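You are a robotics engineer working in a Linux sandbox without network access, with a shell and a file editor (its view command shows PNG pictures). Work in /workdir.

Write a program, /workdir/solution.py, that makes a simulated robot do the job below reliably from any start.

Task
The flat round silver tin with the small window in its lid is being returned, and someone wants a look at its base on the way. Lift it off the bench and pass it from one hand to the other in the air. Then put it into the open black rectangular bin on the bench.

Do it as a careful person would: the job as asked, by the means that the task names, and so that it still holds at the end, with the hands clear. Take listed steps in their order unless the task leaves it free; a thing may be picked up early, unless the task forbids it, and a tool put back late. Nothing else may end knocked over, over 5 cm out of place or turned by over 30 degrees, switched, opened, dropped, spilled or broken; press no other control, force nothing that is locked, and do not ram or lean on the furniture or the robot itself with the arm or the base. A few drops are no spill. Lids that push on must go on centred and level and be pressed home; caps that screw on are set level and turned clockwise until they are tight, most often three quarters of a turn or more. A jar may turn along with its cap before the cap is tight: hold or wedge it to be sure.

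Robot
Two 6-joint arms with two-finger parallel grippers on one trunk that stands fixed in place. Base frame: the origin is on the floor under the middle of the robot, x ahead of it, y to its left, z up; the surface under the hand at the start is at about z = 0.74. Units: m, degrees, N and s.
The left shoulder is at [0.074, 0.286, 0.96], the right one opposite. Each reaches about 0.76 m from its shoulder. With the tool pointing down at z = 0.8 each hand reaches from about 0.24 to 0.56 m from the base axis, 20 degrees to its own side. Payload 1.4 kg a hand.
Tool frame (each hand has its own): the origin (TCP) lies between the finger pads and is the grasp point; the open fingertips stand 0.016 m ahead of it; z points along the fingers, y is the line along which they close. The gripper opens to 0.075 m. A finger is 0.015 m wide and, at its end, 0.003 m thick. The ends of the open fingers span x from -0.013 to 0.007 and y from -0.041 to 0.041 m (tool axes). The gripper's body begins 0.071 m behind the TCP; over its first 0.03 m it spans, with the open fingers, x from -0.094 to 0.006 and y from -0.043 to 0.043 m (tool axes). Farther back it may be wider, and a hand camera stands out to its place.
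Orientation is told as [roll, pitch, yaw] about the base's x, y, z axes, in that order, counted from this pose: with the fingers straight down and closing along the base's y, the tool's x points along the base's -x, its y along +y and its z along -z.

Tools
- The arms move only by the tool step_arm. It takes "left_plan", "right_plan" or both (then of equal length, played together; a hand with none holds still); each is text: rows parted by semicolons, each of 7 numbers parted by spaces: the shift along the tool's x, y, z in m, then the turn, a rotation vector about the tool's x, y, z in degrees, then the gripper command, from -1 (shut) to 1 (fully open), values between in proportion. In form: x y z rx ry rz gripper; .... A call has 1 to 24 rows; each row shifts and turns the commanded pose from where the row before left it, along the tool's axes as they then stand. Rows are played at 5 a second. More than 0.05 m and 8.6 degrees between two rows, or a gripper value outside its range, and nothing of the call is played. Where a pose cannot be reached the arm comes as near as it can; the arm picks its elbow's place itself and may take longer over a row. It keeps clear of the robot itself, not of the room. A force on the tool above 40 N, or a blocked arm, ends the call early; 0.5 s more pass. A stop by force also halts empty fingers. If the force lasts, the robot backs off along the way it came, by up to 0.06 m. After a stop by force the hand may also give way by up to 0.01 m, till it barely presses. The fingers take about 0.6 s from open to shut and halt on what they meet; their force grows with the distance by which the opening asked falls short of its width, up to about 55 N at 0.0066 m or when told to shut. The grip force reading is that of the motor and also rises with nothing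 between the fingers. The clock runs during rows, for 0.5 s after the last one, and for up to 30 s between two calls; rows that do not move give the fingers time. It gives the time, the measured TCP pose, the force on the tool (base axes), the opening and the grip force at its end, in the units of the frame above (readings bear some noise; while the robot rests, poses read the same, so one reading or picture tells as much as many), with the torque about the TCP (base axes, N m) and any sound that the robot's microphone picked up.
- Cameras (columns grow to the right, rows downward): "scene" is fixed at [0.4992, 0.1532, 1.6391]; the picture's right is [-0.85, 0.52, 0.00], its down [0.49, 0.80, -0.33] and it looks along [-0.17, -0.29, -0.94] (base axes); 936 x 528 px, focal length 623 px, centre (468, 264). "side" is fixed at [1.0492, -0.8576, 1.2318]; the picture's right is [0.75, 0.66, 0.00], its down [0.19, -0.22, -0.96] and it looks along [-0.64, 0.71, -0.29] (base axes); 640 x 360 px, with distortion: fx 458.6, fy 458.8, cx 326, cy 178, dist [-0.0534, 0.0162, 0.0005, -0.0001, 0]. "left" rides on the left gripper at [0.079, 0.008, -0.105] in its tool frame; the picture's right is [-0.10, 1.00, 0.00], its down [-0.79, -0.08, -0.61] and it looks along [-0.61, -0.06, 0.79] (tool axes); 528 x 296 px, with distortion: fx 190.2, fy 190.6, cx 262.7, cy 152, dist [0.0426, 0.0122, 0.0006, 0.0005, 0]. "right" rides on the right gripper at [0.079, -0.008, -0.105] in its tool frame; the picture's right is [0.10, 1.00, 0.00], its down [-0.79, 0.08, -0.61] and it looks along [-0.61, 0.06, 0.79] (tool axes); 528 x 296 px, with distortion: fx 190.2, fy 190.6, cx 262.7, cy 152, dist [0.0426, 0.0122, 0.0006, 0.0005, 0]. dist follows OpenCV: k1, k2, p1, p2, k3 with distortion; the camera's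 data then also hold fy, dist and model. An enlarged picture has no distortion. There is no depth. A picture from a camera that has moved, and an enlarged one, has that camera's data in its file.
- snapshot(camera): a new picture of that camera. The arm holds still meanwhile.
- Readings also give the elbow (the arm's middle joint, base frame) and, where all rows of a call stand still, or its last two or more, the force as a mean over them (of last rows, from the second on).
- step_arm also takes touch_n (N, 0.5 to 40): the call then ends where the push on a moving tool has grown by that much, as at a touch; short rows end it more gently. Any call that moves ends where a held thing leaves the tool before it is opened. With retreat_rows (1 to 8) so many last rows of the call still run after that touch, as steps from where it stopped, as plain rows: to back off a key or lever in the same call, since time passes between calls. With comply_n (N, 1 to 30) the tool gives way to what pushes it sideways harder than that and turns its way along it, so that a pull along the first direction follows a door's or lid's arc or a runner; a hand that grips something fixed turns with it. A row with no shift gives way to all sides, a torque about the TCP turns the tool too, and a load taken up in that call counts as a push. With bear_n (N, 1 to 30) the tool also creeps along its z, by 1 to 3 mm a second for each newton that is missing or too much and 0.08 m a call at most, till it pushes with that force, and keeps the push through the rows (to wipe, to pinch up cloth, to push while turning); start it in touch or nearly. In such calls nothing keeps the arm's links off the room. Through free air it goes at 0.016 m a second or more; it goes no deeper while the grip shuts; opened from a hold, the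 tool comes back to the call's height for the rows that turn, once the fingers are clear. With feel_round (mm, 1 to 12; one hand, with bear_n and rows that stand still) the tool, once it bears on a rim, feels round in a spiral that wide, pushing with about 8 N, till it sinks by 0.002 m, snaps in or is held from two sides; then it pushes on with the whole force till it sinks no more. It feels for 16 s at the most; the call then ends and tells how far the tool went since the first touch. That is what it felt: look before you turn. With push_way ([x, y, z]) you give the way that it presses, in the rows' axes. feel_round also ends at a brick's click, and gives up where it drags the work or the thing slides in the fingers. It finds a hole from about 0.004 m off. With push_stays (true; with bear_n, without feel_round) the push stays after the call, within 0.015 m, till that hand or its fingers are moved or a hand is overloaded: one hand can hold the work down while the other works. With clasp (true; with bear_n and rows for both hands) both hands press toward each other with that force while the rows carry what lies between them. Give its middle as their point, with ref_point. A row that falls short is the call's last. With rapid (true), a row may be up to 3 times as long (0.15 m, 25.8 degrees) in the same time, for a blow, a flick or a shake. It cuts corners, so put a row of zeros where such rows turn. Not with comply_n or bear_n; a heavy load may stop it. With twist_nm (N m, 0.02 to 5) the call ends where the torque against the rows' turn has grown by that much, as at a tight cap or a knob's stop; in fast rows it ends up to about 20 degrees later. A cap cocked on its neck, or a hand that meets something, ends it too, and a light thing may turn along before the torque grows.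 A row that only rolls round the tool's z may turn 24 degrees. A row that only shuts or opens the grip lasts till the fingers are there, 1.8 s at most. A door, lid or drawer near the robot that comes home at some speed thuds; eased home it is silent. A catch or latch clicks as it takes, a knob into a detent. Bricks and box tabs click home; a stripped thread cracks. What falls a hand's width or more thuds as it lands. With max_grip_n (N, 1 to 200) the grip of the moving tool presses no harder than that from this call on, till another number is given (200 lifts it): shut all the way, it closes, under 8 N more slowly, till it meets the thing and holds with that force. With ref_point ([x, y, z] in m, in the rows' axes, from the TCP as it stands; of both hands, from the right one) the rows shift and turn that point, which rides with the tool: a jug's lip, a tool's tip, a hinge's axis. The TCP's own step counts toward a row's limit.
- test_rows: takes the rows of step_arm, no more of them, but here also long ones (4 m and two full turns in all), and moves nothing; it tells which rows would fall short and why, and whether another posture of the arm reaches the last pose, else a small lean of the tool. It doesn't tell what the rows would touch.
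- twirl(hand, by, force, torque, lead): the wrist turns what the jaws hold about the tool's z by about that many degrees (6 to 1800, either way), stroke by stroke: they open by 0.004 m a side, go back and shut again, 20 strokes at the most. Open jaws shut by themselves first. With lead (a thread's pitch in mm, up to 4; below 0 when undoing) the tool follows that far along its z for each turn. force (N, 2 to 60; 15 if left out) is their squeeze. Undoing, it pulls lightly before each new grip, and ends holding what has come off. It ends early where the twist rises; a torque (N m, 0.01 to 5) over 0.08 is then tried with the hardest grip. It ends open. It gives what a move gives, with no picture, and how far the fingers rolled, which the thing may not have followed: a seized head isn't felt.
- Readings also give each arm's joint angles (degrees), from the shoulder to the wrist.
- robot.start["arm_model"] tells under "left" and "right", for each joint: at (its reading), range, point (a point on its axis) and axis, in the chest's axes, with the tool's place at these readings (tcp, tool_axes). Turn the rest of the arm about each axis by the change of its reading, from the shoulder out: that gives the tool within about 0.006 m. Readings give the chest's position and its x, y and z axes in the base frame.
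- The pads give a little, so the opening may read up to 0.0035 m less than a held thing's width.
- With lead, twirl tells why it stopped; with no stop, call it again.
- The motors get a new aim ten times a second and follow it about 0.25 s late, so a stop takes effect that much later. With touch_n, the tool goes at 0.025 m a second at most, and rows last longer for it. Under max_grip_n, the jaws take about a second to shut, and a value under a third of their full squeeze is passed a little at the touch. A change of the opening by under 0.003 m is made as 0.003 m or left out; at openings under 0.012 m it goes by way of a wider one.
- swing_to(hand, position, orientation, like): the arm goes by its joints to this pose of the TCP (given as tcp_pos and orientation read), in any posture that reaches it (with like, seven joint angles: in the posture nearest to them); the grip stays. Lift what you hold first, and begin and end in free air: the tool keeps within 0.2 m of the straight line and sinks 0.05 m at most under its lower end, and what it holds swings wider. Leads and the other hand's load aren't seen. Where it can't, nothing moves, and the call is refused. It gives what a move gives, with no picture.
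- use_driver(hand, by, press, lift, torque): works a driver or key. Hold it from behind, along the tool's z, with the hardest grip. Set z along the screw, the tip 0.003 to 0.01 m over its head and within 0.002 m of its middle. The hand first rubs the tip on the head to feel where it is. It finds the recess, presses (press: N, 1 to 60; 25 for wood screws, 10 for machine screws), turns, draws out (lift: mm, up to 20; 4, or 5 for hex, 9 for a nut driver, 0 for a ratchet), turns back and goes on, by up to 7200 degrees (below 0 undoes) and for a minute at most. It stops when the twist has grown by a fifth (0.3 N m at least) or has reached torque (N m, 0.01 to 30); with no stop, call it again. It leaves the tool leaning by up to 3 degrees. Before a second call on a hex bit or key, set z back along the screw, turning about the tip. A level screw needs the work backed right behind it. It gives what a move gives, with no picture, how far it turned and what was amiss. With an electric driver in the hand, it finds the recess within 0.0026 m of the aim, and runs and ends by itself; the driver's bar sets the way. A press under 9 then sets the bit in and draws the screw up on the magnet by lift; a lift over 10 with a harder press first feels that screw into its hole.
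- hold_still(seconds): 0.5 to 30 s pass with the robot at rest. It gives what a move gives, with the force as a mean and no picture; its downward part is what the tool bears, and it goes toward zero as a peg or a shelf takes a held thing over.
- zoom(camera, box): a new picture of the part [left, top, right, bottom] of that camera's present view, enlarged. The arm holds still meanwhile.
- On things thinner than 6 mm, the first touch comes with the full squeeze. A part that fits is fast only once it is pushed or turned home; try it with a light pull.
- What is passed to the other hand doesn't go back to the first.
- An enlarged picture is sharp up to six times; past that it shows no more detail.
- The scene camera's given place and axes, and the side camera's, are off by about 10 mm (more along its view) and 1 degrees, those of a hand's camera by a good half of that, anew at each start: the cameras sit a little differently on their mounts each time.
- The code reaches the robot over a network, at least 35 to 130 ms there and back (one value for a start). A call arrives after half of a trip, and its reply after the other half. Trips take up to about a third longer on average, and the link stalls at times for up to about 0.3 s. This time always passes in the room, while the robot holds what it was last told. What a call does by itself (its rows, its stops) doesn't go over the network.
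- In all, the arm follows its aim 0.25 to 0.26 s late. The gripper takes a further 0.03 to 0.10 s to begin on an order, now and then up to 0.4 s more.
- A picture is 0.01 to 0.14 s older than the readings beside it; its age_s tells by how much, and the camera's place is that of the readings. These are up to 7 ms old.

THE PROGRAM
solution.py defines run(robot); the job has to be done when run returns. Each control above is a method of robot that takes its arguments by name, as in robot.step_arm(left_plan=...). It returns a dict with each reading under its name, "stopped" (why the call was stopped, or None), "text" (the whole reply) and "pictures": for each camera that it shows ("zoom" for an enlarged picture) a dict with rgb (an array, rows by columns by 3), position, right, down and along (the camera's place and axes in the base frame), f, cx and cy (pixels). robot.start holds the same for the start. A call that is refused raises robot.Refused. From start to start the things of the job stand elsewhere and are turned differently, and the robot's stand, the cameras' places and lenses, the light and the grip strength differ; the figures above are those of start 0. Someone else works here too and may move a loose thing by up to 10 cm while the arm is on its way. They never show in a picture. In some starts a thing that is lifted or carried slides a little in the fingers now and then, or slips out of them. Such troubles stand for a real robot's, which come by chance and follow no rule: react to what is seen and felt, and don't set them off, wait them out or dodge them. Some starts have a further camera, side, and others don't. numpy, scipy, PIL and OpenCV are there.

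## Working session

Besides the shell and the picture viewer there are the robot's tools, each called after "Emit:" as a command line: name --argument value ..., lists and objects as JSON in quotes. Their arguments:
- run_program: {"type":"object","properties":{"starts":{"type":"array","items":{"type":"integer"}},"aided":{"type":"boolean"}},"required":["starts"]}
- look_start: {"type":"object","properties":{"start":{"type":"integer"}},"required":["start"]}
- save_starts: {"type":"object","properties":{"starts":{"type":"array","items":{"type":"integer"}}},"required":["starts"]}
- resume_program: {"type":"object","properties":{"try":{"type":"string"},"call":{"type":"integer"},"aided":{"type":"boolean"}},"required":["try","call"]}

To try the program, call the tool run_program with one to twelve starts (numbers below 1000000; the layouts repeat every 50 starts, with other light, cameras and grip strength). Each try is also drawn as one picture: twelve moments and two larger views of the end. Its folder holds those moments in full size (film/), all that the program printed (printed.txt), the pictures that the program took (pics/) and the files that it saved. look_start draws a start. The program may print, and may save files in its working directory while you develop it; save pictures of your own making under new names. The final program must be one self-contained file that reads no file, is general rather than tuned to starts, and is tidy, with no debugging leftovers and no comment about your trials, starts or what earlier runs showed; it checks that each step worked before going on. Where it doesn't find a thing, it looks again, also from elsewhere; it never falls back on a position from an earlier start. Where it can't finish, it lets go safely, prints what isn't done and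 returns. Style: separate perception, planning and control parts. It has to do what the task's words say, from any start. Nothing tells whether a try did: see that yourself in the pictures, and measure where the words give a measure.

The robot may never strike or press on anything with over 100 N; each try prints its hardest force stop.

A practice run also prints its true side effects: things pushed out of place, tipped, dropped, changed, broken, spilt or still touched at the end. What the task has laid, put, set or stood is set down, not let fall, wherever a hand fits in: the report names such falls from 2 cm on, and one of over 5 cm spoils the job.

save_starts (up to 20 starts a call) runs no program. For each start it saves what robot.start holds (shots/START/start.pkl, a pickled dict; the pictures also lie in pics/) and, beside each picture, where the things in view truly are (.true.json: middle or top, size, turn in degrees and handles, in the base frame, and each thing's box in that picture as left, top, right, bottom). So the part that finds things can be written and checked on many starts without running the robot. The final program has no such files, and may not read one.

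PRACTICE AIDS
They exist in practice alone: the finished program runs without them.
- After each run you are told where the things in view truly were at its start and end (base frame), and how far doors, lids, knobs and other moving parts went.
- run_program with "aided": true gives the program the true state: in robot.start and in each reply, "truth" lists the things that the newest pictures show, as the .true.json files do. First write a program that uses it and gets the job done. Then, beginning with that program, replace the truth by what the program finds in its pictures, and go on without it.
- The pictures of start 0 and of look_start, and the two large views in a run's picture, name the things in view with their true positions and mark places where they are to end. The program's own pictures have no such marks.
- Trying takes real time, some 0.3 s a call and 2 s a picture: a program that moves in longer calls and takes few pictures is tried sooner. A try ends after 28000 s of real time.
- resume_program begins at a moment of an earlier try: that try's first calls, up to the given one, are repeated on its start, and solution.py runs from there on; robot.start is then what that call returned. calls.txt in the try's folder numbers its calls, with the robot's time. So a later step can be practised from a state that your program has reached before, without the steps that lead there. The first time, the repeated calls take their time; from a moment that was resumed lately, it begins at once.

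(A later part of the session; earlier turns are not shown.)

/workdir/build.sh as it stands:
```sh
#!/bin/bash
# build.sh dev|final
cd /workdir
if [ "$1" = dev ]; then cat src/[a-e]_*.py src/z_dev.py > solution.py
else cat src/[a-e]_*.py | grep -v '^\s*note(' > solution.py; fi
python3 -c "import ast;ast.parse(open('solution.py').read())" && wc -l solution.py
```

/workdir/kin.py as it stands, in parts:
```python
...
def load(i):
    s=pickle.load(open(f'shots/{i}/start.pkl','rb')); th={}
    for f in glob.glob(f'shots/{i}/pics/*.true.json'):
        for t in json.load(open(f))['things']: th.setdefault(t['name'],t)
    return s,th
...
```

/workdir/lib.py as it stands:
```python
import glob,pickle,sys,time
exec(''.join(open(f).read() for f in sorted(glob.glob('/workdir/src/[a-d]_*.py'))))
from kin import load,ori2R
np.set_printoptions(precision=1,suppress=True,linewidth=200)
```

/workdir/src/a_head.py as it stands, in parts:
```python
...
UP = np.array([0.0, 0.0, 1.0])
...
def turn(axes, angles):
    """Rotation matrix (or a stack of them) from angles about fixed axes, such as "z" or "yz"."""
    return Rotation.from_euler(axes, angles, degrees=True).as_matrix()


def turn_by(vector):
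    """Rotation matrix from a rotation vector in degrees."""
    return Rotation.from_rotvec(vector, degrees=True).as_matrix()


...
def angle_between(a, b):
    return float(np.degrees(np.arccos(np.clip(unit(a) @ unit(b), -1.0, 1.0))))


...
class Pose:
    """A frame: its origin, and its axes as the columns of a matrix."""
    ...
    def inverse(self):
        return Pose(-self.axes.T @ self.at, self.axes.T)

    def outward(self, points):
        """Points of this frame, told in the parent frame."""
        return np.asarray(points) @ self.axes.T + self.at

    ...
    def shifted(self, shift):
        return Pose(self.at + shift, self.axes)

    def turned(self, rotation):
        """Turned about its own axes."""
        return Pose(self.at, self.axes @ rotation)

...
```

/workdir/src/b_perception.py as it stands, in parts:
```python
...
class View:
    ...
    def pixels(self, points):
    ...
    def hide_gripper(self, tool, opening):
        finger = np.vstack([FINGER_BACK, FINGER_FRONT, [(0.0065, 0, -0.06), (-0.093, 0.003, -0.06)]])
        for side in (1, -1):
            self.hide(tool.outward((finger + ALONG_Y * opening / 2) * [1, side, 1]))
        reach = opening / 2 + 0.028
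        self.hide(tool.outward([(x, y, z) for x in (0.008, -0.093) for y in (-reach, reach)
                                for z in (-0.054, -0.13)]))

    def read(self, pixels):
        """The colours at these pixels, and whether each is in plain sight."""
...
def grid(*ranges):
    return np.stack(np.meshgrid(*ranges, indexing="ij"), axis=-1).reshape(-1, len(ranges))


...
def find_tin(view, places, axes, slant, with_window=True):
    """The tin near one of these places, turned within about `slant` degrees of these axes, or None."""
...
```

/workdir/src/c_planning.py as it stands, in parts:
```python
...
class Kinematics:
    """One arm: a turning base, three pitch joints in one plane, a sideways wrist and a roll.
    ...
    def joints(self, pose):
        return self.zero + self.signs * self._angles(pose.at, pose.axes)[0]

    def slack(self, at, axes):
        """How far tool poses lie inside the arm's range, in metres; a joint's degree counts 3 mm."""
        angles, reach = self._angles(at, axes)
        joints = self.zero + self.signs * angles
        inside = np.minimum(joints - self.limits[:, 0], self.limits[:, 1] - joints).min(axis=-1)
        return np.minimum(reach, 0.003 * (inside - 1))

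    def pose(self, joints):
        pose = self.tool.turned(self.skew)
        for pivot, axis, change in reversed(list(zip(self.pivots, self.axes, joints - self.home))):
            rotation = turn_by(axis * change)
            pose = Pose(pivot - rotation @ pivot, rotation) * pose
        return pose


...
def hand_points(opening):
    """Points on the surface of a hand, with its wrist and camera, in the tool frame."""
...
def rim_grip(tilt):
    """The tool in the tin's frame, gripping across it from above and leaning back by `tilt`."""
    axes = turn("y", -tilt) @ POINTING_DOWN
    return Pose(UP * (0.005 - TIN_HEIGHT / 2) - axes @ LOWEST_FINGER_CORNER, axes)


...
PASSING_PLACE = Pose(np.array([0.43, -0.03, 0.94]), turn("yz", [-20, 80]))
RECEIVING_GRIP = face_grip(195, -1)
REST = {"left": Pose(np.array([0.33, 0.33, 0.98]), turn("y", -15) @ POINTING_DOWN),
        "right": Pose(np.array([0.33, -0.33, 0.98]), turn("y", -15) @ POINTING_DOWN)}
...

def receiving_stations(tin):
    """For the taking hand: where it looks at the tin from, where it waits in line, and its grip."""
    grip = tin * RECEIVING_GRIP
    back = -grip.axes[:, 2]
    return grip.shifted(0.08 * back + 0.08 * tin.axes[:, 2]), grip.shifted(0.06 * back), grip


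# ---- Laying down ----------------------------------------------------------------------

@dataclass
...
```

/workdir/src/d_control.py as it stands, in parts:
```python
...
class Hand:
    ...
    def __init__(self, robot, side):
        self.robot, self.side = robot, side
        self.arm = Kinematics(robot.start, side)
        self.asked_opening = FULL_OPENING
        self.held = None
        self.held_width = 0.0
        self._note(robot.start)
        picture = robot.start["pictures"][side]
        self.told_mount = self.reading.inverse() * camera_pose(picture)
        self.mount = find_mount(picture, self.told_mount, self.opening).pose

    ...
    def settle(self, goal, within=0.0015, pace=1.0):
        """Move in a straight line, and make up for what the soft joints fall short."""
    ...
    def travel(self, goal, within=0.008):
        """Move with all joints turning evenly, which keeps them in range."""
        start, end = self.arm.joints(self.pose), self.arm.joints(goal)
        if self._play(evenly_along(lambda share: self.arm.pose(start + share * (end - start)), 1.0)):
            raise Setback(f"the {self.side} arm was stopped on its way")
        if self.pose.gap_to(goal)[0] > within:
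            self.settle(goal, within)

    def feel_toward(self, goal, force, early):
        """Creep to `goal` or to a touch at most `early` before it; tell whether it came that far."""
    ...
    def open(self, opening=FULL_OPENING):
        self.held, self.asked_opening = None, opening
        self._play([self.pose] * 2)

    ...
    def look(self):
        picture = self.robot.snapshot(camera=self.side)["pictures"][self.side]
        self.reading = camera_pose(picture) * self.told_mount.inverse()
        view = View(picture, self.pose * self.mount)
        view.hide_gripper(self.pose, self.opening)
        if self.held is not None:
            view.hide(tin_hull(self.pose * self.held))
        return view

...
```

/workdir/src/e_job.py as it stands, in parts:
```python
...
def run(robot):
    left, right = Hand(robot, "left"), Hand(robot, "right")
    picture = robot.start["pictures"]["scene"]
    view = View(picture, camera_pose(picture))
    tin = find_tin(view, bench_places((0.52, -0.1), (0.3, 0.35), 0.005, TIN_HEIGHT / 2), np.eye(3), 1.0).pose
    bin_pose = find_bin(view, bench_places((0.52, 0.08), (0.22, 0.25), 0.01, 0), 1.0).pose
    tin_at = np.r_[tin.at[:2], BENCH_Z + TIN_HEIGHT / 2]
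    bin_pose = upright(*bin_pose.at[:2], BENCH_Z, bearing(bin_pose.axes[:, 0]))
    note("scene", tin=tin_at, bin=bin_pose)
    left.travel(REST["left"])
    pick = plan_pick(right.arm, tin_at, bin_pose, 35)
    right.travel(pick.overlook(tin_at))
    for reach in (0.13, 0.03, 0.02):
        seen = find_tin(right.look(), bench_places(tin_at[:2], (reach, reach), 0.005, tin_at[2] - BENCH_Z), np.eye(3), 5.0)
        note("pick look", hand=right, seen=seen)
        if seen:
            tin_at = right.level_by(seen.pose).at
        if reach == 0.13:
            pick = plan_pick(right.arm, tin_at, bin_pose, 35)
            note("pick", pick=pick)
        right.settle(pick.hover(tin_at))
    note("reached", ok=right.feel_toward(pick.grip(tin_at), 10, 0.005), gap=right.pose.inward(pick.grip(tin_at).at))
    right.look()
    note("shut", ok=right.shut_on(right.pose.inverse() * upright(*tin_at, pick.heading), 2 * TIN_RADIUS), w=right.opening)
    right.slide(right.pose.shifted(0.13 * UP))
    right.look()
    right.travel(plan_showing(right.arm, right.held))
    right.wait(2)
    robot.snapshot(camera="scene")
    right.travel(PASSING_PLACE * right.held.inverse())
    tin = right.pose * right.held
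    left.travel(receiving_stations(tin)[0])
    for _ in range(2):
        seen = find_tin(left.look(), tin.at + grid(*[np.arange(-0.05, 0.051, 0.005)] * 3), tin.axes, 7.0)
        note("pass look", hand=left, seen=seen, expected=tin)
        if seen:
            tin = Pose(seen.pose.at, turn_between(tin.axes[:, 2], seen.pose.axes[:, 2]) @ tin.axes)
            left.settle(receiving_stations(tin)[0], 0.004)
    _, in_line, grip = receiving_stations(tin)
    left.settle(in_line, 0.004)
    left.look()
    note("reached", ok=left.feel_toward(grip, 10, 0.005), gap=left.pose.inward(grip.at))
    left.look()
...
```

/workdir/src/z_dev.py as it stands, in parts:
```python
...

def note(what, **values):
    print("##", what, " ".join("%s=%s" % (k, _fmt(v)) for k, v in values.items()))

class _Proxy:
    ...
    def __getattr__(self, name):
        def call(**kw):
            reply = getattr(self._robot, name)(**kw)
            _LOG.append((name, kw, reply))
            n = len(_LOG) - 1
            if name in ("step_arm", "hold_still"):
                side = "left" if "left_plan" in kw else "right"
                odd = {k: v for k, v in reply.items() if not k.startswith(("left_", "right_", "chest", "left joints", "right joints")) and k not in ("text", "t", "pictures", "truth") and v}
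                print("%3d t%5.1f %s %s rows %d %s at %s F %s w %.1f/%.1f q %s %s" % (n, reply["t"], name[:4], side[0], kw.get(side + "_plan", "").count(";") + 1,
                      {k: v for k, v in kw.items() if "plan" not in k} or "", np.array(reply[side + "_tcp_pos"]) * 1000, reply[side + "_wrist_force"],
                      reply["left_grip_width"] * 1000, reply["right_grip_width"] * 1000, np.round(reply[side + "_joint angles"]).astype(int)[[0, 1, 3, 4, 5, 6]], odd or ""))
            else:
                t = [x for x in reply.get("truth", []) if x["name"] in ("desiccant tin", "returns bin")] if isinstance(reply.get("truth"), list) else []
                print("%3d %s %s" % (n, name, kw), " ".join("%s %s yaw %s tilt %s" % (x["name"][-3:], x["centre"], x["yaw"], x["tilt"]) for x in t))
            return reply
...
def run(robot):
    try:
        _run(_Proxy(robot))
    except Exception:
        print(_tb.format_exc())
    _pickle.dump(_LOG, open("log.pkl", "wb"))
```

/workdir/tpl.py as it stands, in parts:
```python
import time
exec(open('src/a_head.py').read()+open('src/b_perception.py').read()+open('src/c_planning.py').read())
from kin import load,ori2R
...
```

View /workdir/runs/005_start2/film.png

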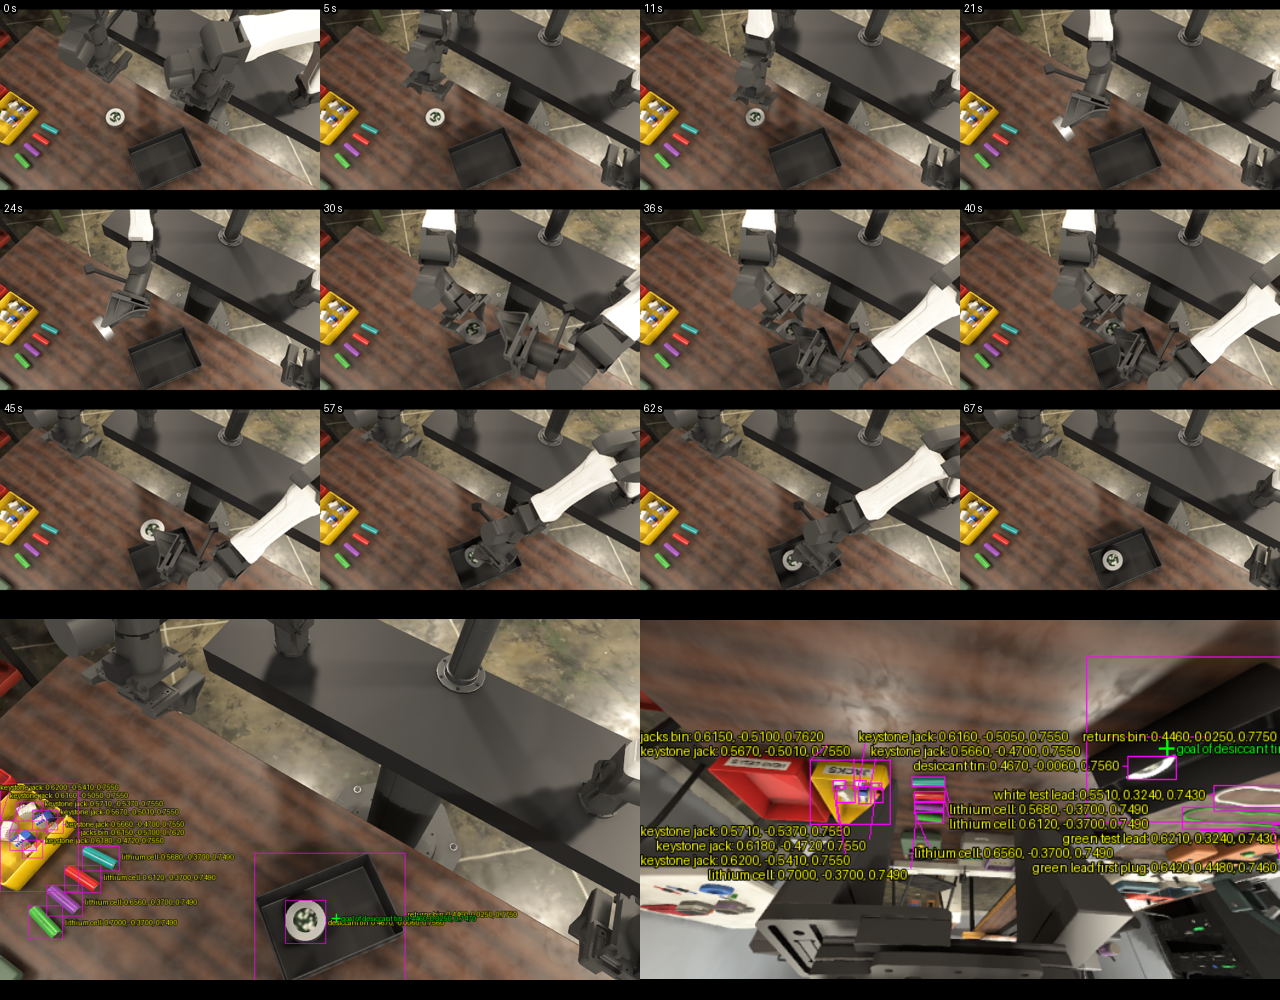

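```bash
cd /workdir && cat > pm.py <<'EOF'
"""pm.py run out scale cols call... : montage of the pictures of these calls"""
import sys,pickle,numpy as np,cv2
run,out,scale,cols=sys.argv[1],sys.argv[2],float(sys.argv[3]),int(sys.argv[4])
log=pickle.load(open(f'runs/{run}/log.pkl','rb'))
ims=[]
for n in map(int,sys.argv[5:]):
    for k,p in log[n][2]['pictures'].items():
        im=cv2.resize(p['rgb'][...,::-1],(int(528*scale),int(296*scale)),interpolation=cv2.INTER_AREA if p['rgb'].shape[1]>528*scale else cv2.INTER_CUBIC).copy()
        cv2.putText(im,f'{n} {k}',(4,16),0,0.55,(0,255,255),1); ims.append(im)
while len(ims)%cols: ims.append(np.zeros_like(ims[0]))
cv2.imwrite(out,np.vstack([np.hstack(ims[i:i+cols]) for i in range(0,len(ims),cols)]))
EOF
python3 pm.py 005_start2 viz/m.png 1 3 3 6 14 18 24 29 31 41 45 49 51 54
```

```text
(no output)
```

View /workdir/viz/m.png

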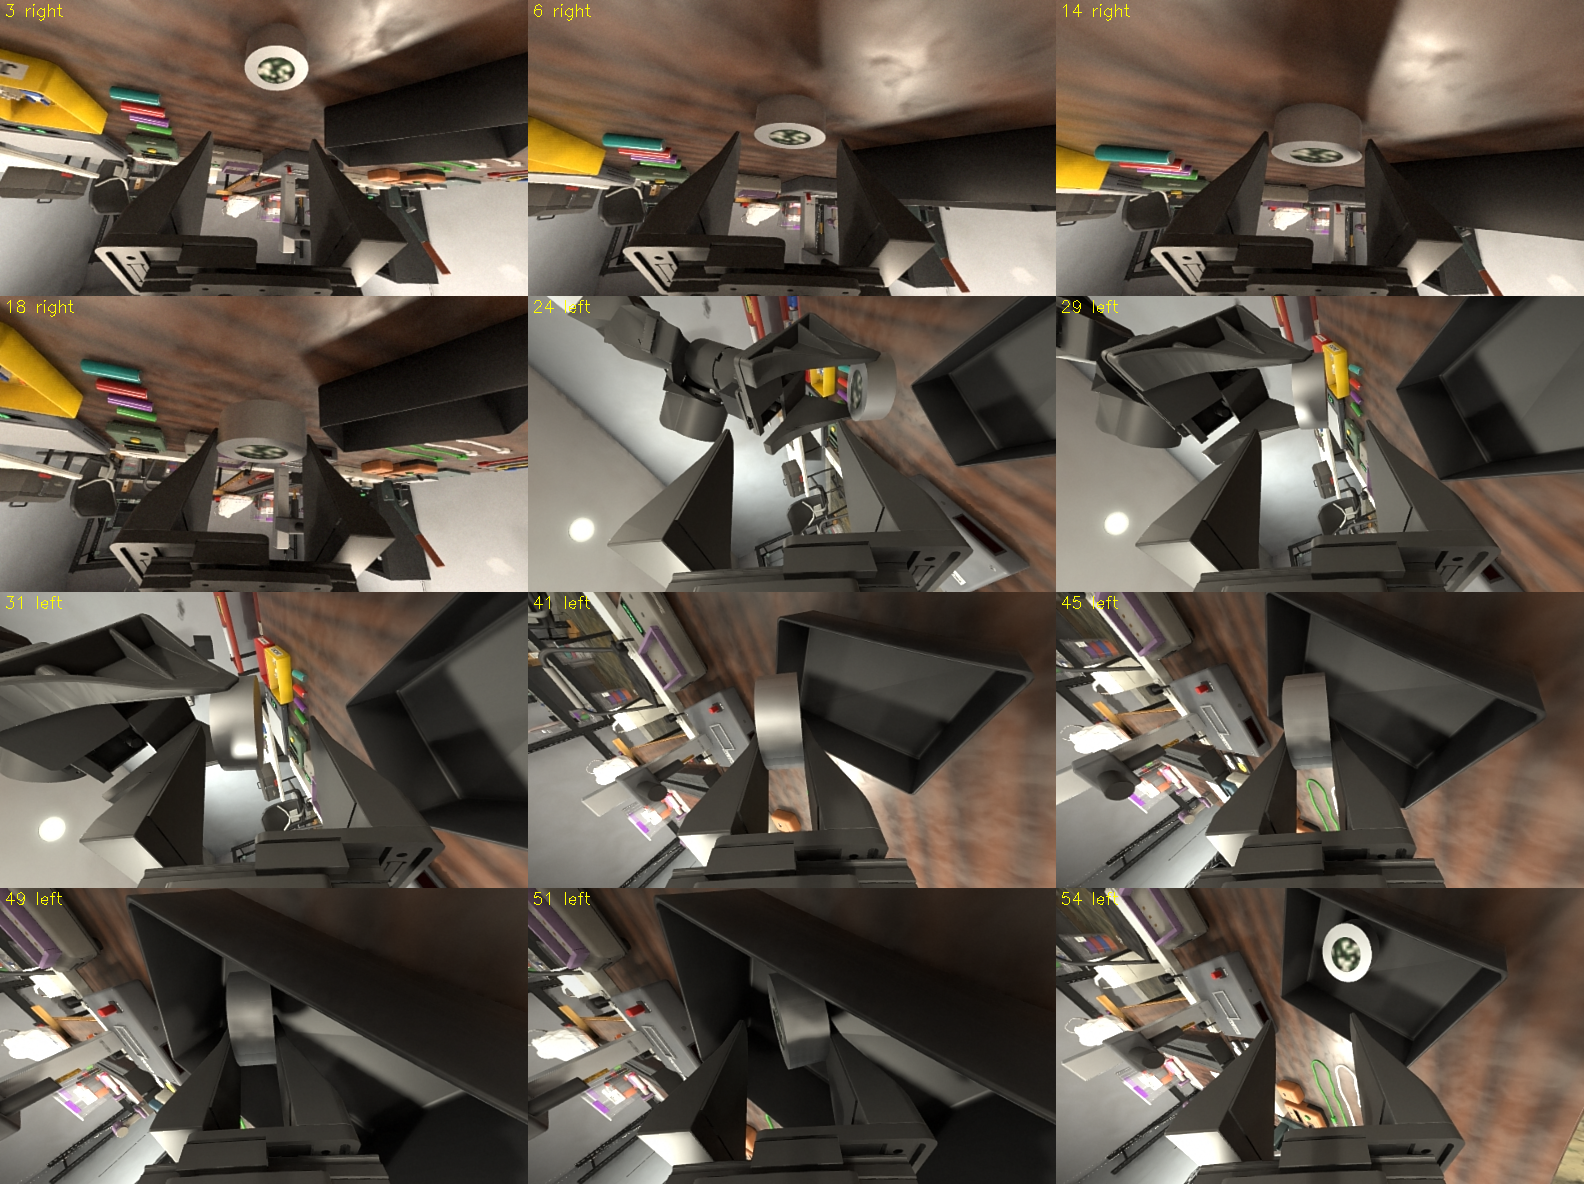

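```bash
cd /workdir && cat > t6.py <<'EOF'
from lib import *
from scipy.spatial import cKDTree
s,_=load(0); KR=Kinematics(s,'right'); KL=Kinematics(s,'left')
tin=PASSING_PLACE
for rho,b,h in ((0,.08,.08),(15,.09,.06),(20,.09,.05),(25,.10,.04),(30,.11,.04),(30,.09,.02),(35,.09,0.0),(40,.09,0.0)):
    G=RECEIVING_GRIP
    L=Pose(np.zeros(3),turn_by(-rho*G.axes[:,0]*np.sign(np.cross(G.axes[:,0],G.axes[:,2])[2])))*G.shifted(-b*G.axes[:,2]+h*UP)
    cam=L.outward([.079,.008,-.105])
    gap=[cKDTree(rim_grip(a).outward(hand_points(.066))).query(L.outward(hand_points(.075)))[0].min()*1e3 for a in (15,35,50)]
    T=tin*L
    print(rho,b,h,'elev %.0f dist %.0f'%(90-angle_between(cam,UP),np.linalg.norm(cam)*1e3),np.array(gap),'%.3f'%KL.slack(T.at,T.axes),KL.joints(T), 'move %.0f'%(1e3*np.linalg.norm(L.at-G.at)))
EOF
python3 t6.py
```

```text
0 0.08 0.08 elev 18 dist 230 [ 5.7 36.  65.5] 0.077 [ 15.7  16.6 100.   16.9  28.7  44.8] move 113
15 0.09 0.06 elev 27 dist 233 [ 7.5 21.  47.9] 0.094 [19.9 19.7 84.1 42.  42.8 36.7] move 111
20 0.09 0.05 elev 29 dist 231 [ 6.4 14.  40.9] 0.082 [21.5 21.6 79.3 47.7 47.7 35.6] move 107
25 0.1 0.04 elev 31 dist 239 [ 7.1 16.3 43.5] 0.068 [22.2 23.  73.4 55.4 52.2 34. ] move 112
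30 0.11 0.04 elev 35 dist 248 [ 5.1 18.1 43.5] 0.048 [24.1 26.1 63.7 64.3 57.2 34.1] move 122
30 0.09 0.02 elev 31 dist 228 [ 3.9 13.8 39. ] 0.064 [23.6 25.1 71.6 57.7 57.  33.6] move 97
35 0.09 0.0 elev 30 dist 227 [ 3.5 20.6 47.4] 0.058 [24.1 26.5 68.8 62.  61.4 32.5] move 94
40 0.09 0.0 elev 35 dist 227 [ 1.5 13.8 39.8] 0.041 [26.5 30.3 59.8 69.1 66.5 33.7] move 95
```

```bash
cd /workdir && python3 - <<'EOF'
p='src/c_planning.py'; s=open(p).read()
old=s[s.index('def receiving_stations'):s.index('# ---- Laying down')]
new='''def receiving_stations(tin):
    """For the taking hand: where it looks at the tin from, where it waits in line, and its grip."""
    grip = tin * RECEIVING_GRIP
    back = -grip.axes[:, 2]
    raised = grip.turned(turn("x", -25))
    return (raised.shifted(-raised.axes @ [0.0, 0.06, 0.14]), grip.shifted(0.065 * back), grip)


'''
s=s.replace(old,new); open(p,'w').write(s)
p='src/e_job.py'; s=open(p).read()
old=s[s.index('    for _ in range(2):\n        seen = find_tin(left'):s.index('    left.look()\n    note("reached", ok=left.feel_toward(grip')]
new='''    seen = find_tin(left.look(), tin.at + grid(*[np.arange(-0.04, 0.041, 0.005)] * 3), tin.axes, 7.0)
    note("pass look", hand=left, seen=seen, expected=tin)
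    _, in_line, grip = receiving_stations(tin)
    left.settle(in_line.shifted(0.05 * tin.axes[:, 2] - 0.03 * grip.axes[:, 2]), 0.006)
    left.look()
    left.settle(in_line, 0.004)
'''
s=s.replace(old,new)
s=s.replace("    left.travel(REST[\"left\"])\n","    left.travel(REST[\"left\"])\n    robot.snapshot(camera=\"scene\")\n")
s=s.replace('''    robot.snapshot(camera="scene")
    pick = plan''','''    pick = plan''')
s=s.replace('''    robot.snapshot(camera="scene")
    right.travel(PASS''','''    right.travel(PASS''').replace('''    robot.snapshot(camera="scene")
    tin_now''','''    tin_now''')
s=s.replace('''        if reach == 0.13:
            pick =''','''        if reach == 0.13:
            u = right.look().pixels(tin_at + 0.0125 * UP)
            box = np.clip([u[0] - 60, u[1] - 45, u[0] + 60, u[1] + 45], 0, [528, 296, 528, 296])
            robot.zoom(camera="right", box=[int(v) for v in box])
            pick =''')
open(p,'w').write(s)
p='src/d_control.py'; s=open(p).read()
s=s.replace('''        view.hide_gripper(self.pose, self.opening)
''','''        note("look", hand=self)
        view.hide_gripper(self.pose, self.opening)
''')
open(p,'w').write(s)
p='src/z_dev.py'; s=open(p).read()
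s=s.replace('''def note(what, **values):
    print("##"''','''_TEXT, _NOTES = [], []
def _say(*a): _TEXT.append(" ".join(str(x) for x in a))
def _plain(v):
    if isinstance(v, Pose): return (v.at, v.axes)
    if isinstance(v, Sighting): return (v.pose.at, v.pose.axes, v.in_sight, v.fitting)
    if isinstance(v, Hand): return dict(side=v.side, reading=_plain(v.reading), skew=v.arm.skew, mount=_plain(v.mount), opening=v.opening, held=_plain(v.held))
    if isinstance(v, (np.ndarray, float, int, str, bool, type(None))): return v
    return str(v)

def note(what, **values):
    _NOTES.append((len(_LOG) - 1, what, {k: _plain(v) for k, v in values.items()}))
    if what != "look": _say("##"''').replace('print("%3d','_say("%3d')
s=s.replace('''    _pickle.dump(_LOG''','''    open("dev.txt", "w").write("\\n".join(_TEXT) + "\\n")
    _pickle.dump(_NOTES, open("notes.pkl", "wb"))
    _pickle.dump(_LOG''')
open(p,'w').write(s)
EOF
cat > t6.py <<'EOF'
from lib import *
from scipy.spatial import cKDTree
s,_=load(0); KR=Kinematics(s,'right'); KL=Kinematics(s,'left')
tin=PASSING_PLACE
for T in receiving_stations(tin):
    L=tin.inverse()*T
    cam=L.outward([.079,.008,-.105])
    gap=[cKDTree(rim_grip(a).outward(hand_points(.066))).query(L.outward(hand_points(.075)))[0].min()*1e3 for a in (15,25,35,50)]
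    print('elev %.0f dist %.0f'%(90-angle_between(cam,UP),np.linalg.norm(cam)*1e3),np.array(gap),'%.3f'%KL.slack(T.at,T.axes),KL.joints(T),T.at*1e3)
EOF
python3 t6.py; ./build.sh dev
```

```text
elev 33 dist 277 [20.8 37.2 52.6 77. ] 0.052 [20.  22.6 65.5 65.3 51.2 31.6] [ 408.7   42.8 1085.6]
elev -2 dist 204 [24.8 36.5 47.2 58.6] 0.073 [ 13.7  23.7 109.1   3.4  27.2  41.8] [419.   46.8 966.8]
elev -3 dist 147 [10.6 15.4 18.3 21.5] 0.090 [ 21.5  30.2 107.  -10.   33.1  52.2] [425.4 -14.3 945.4]
945 solution.py
```

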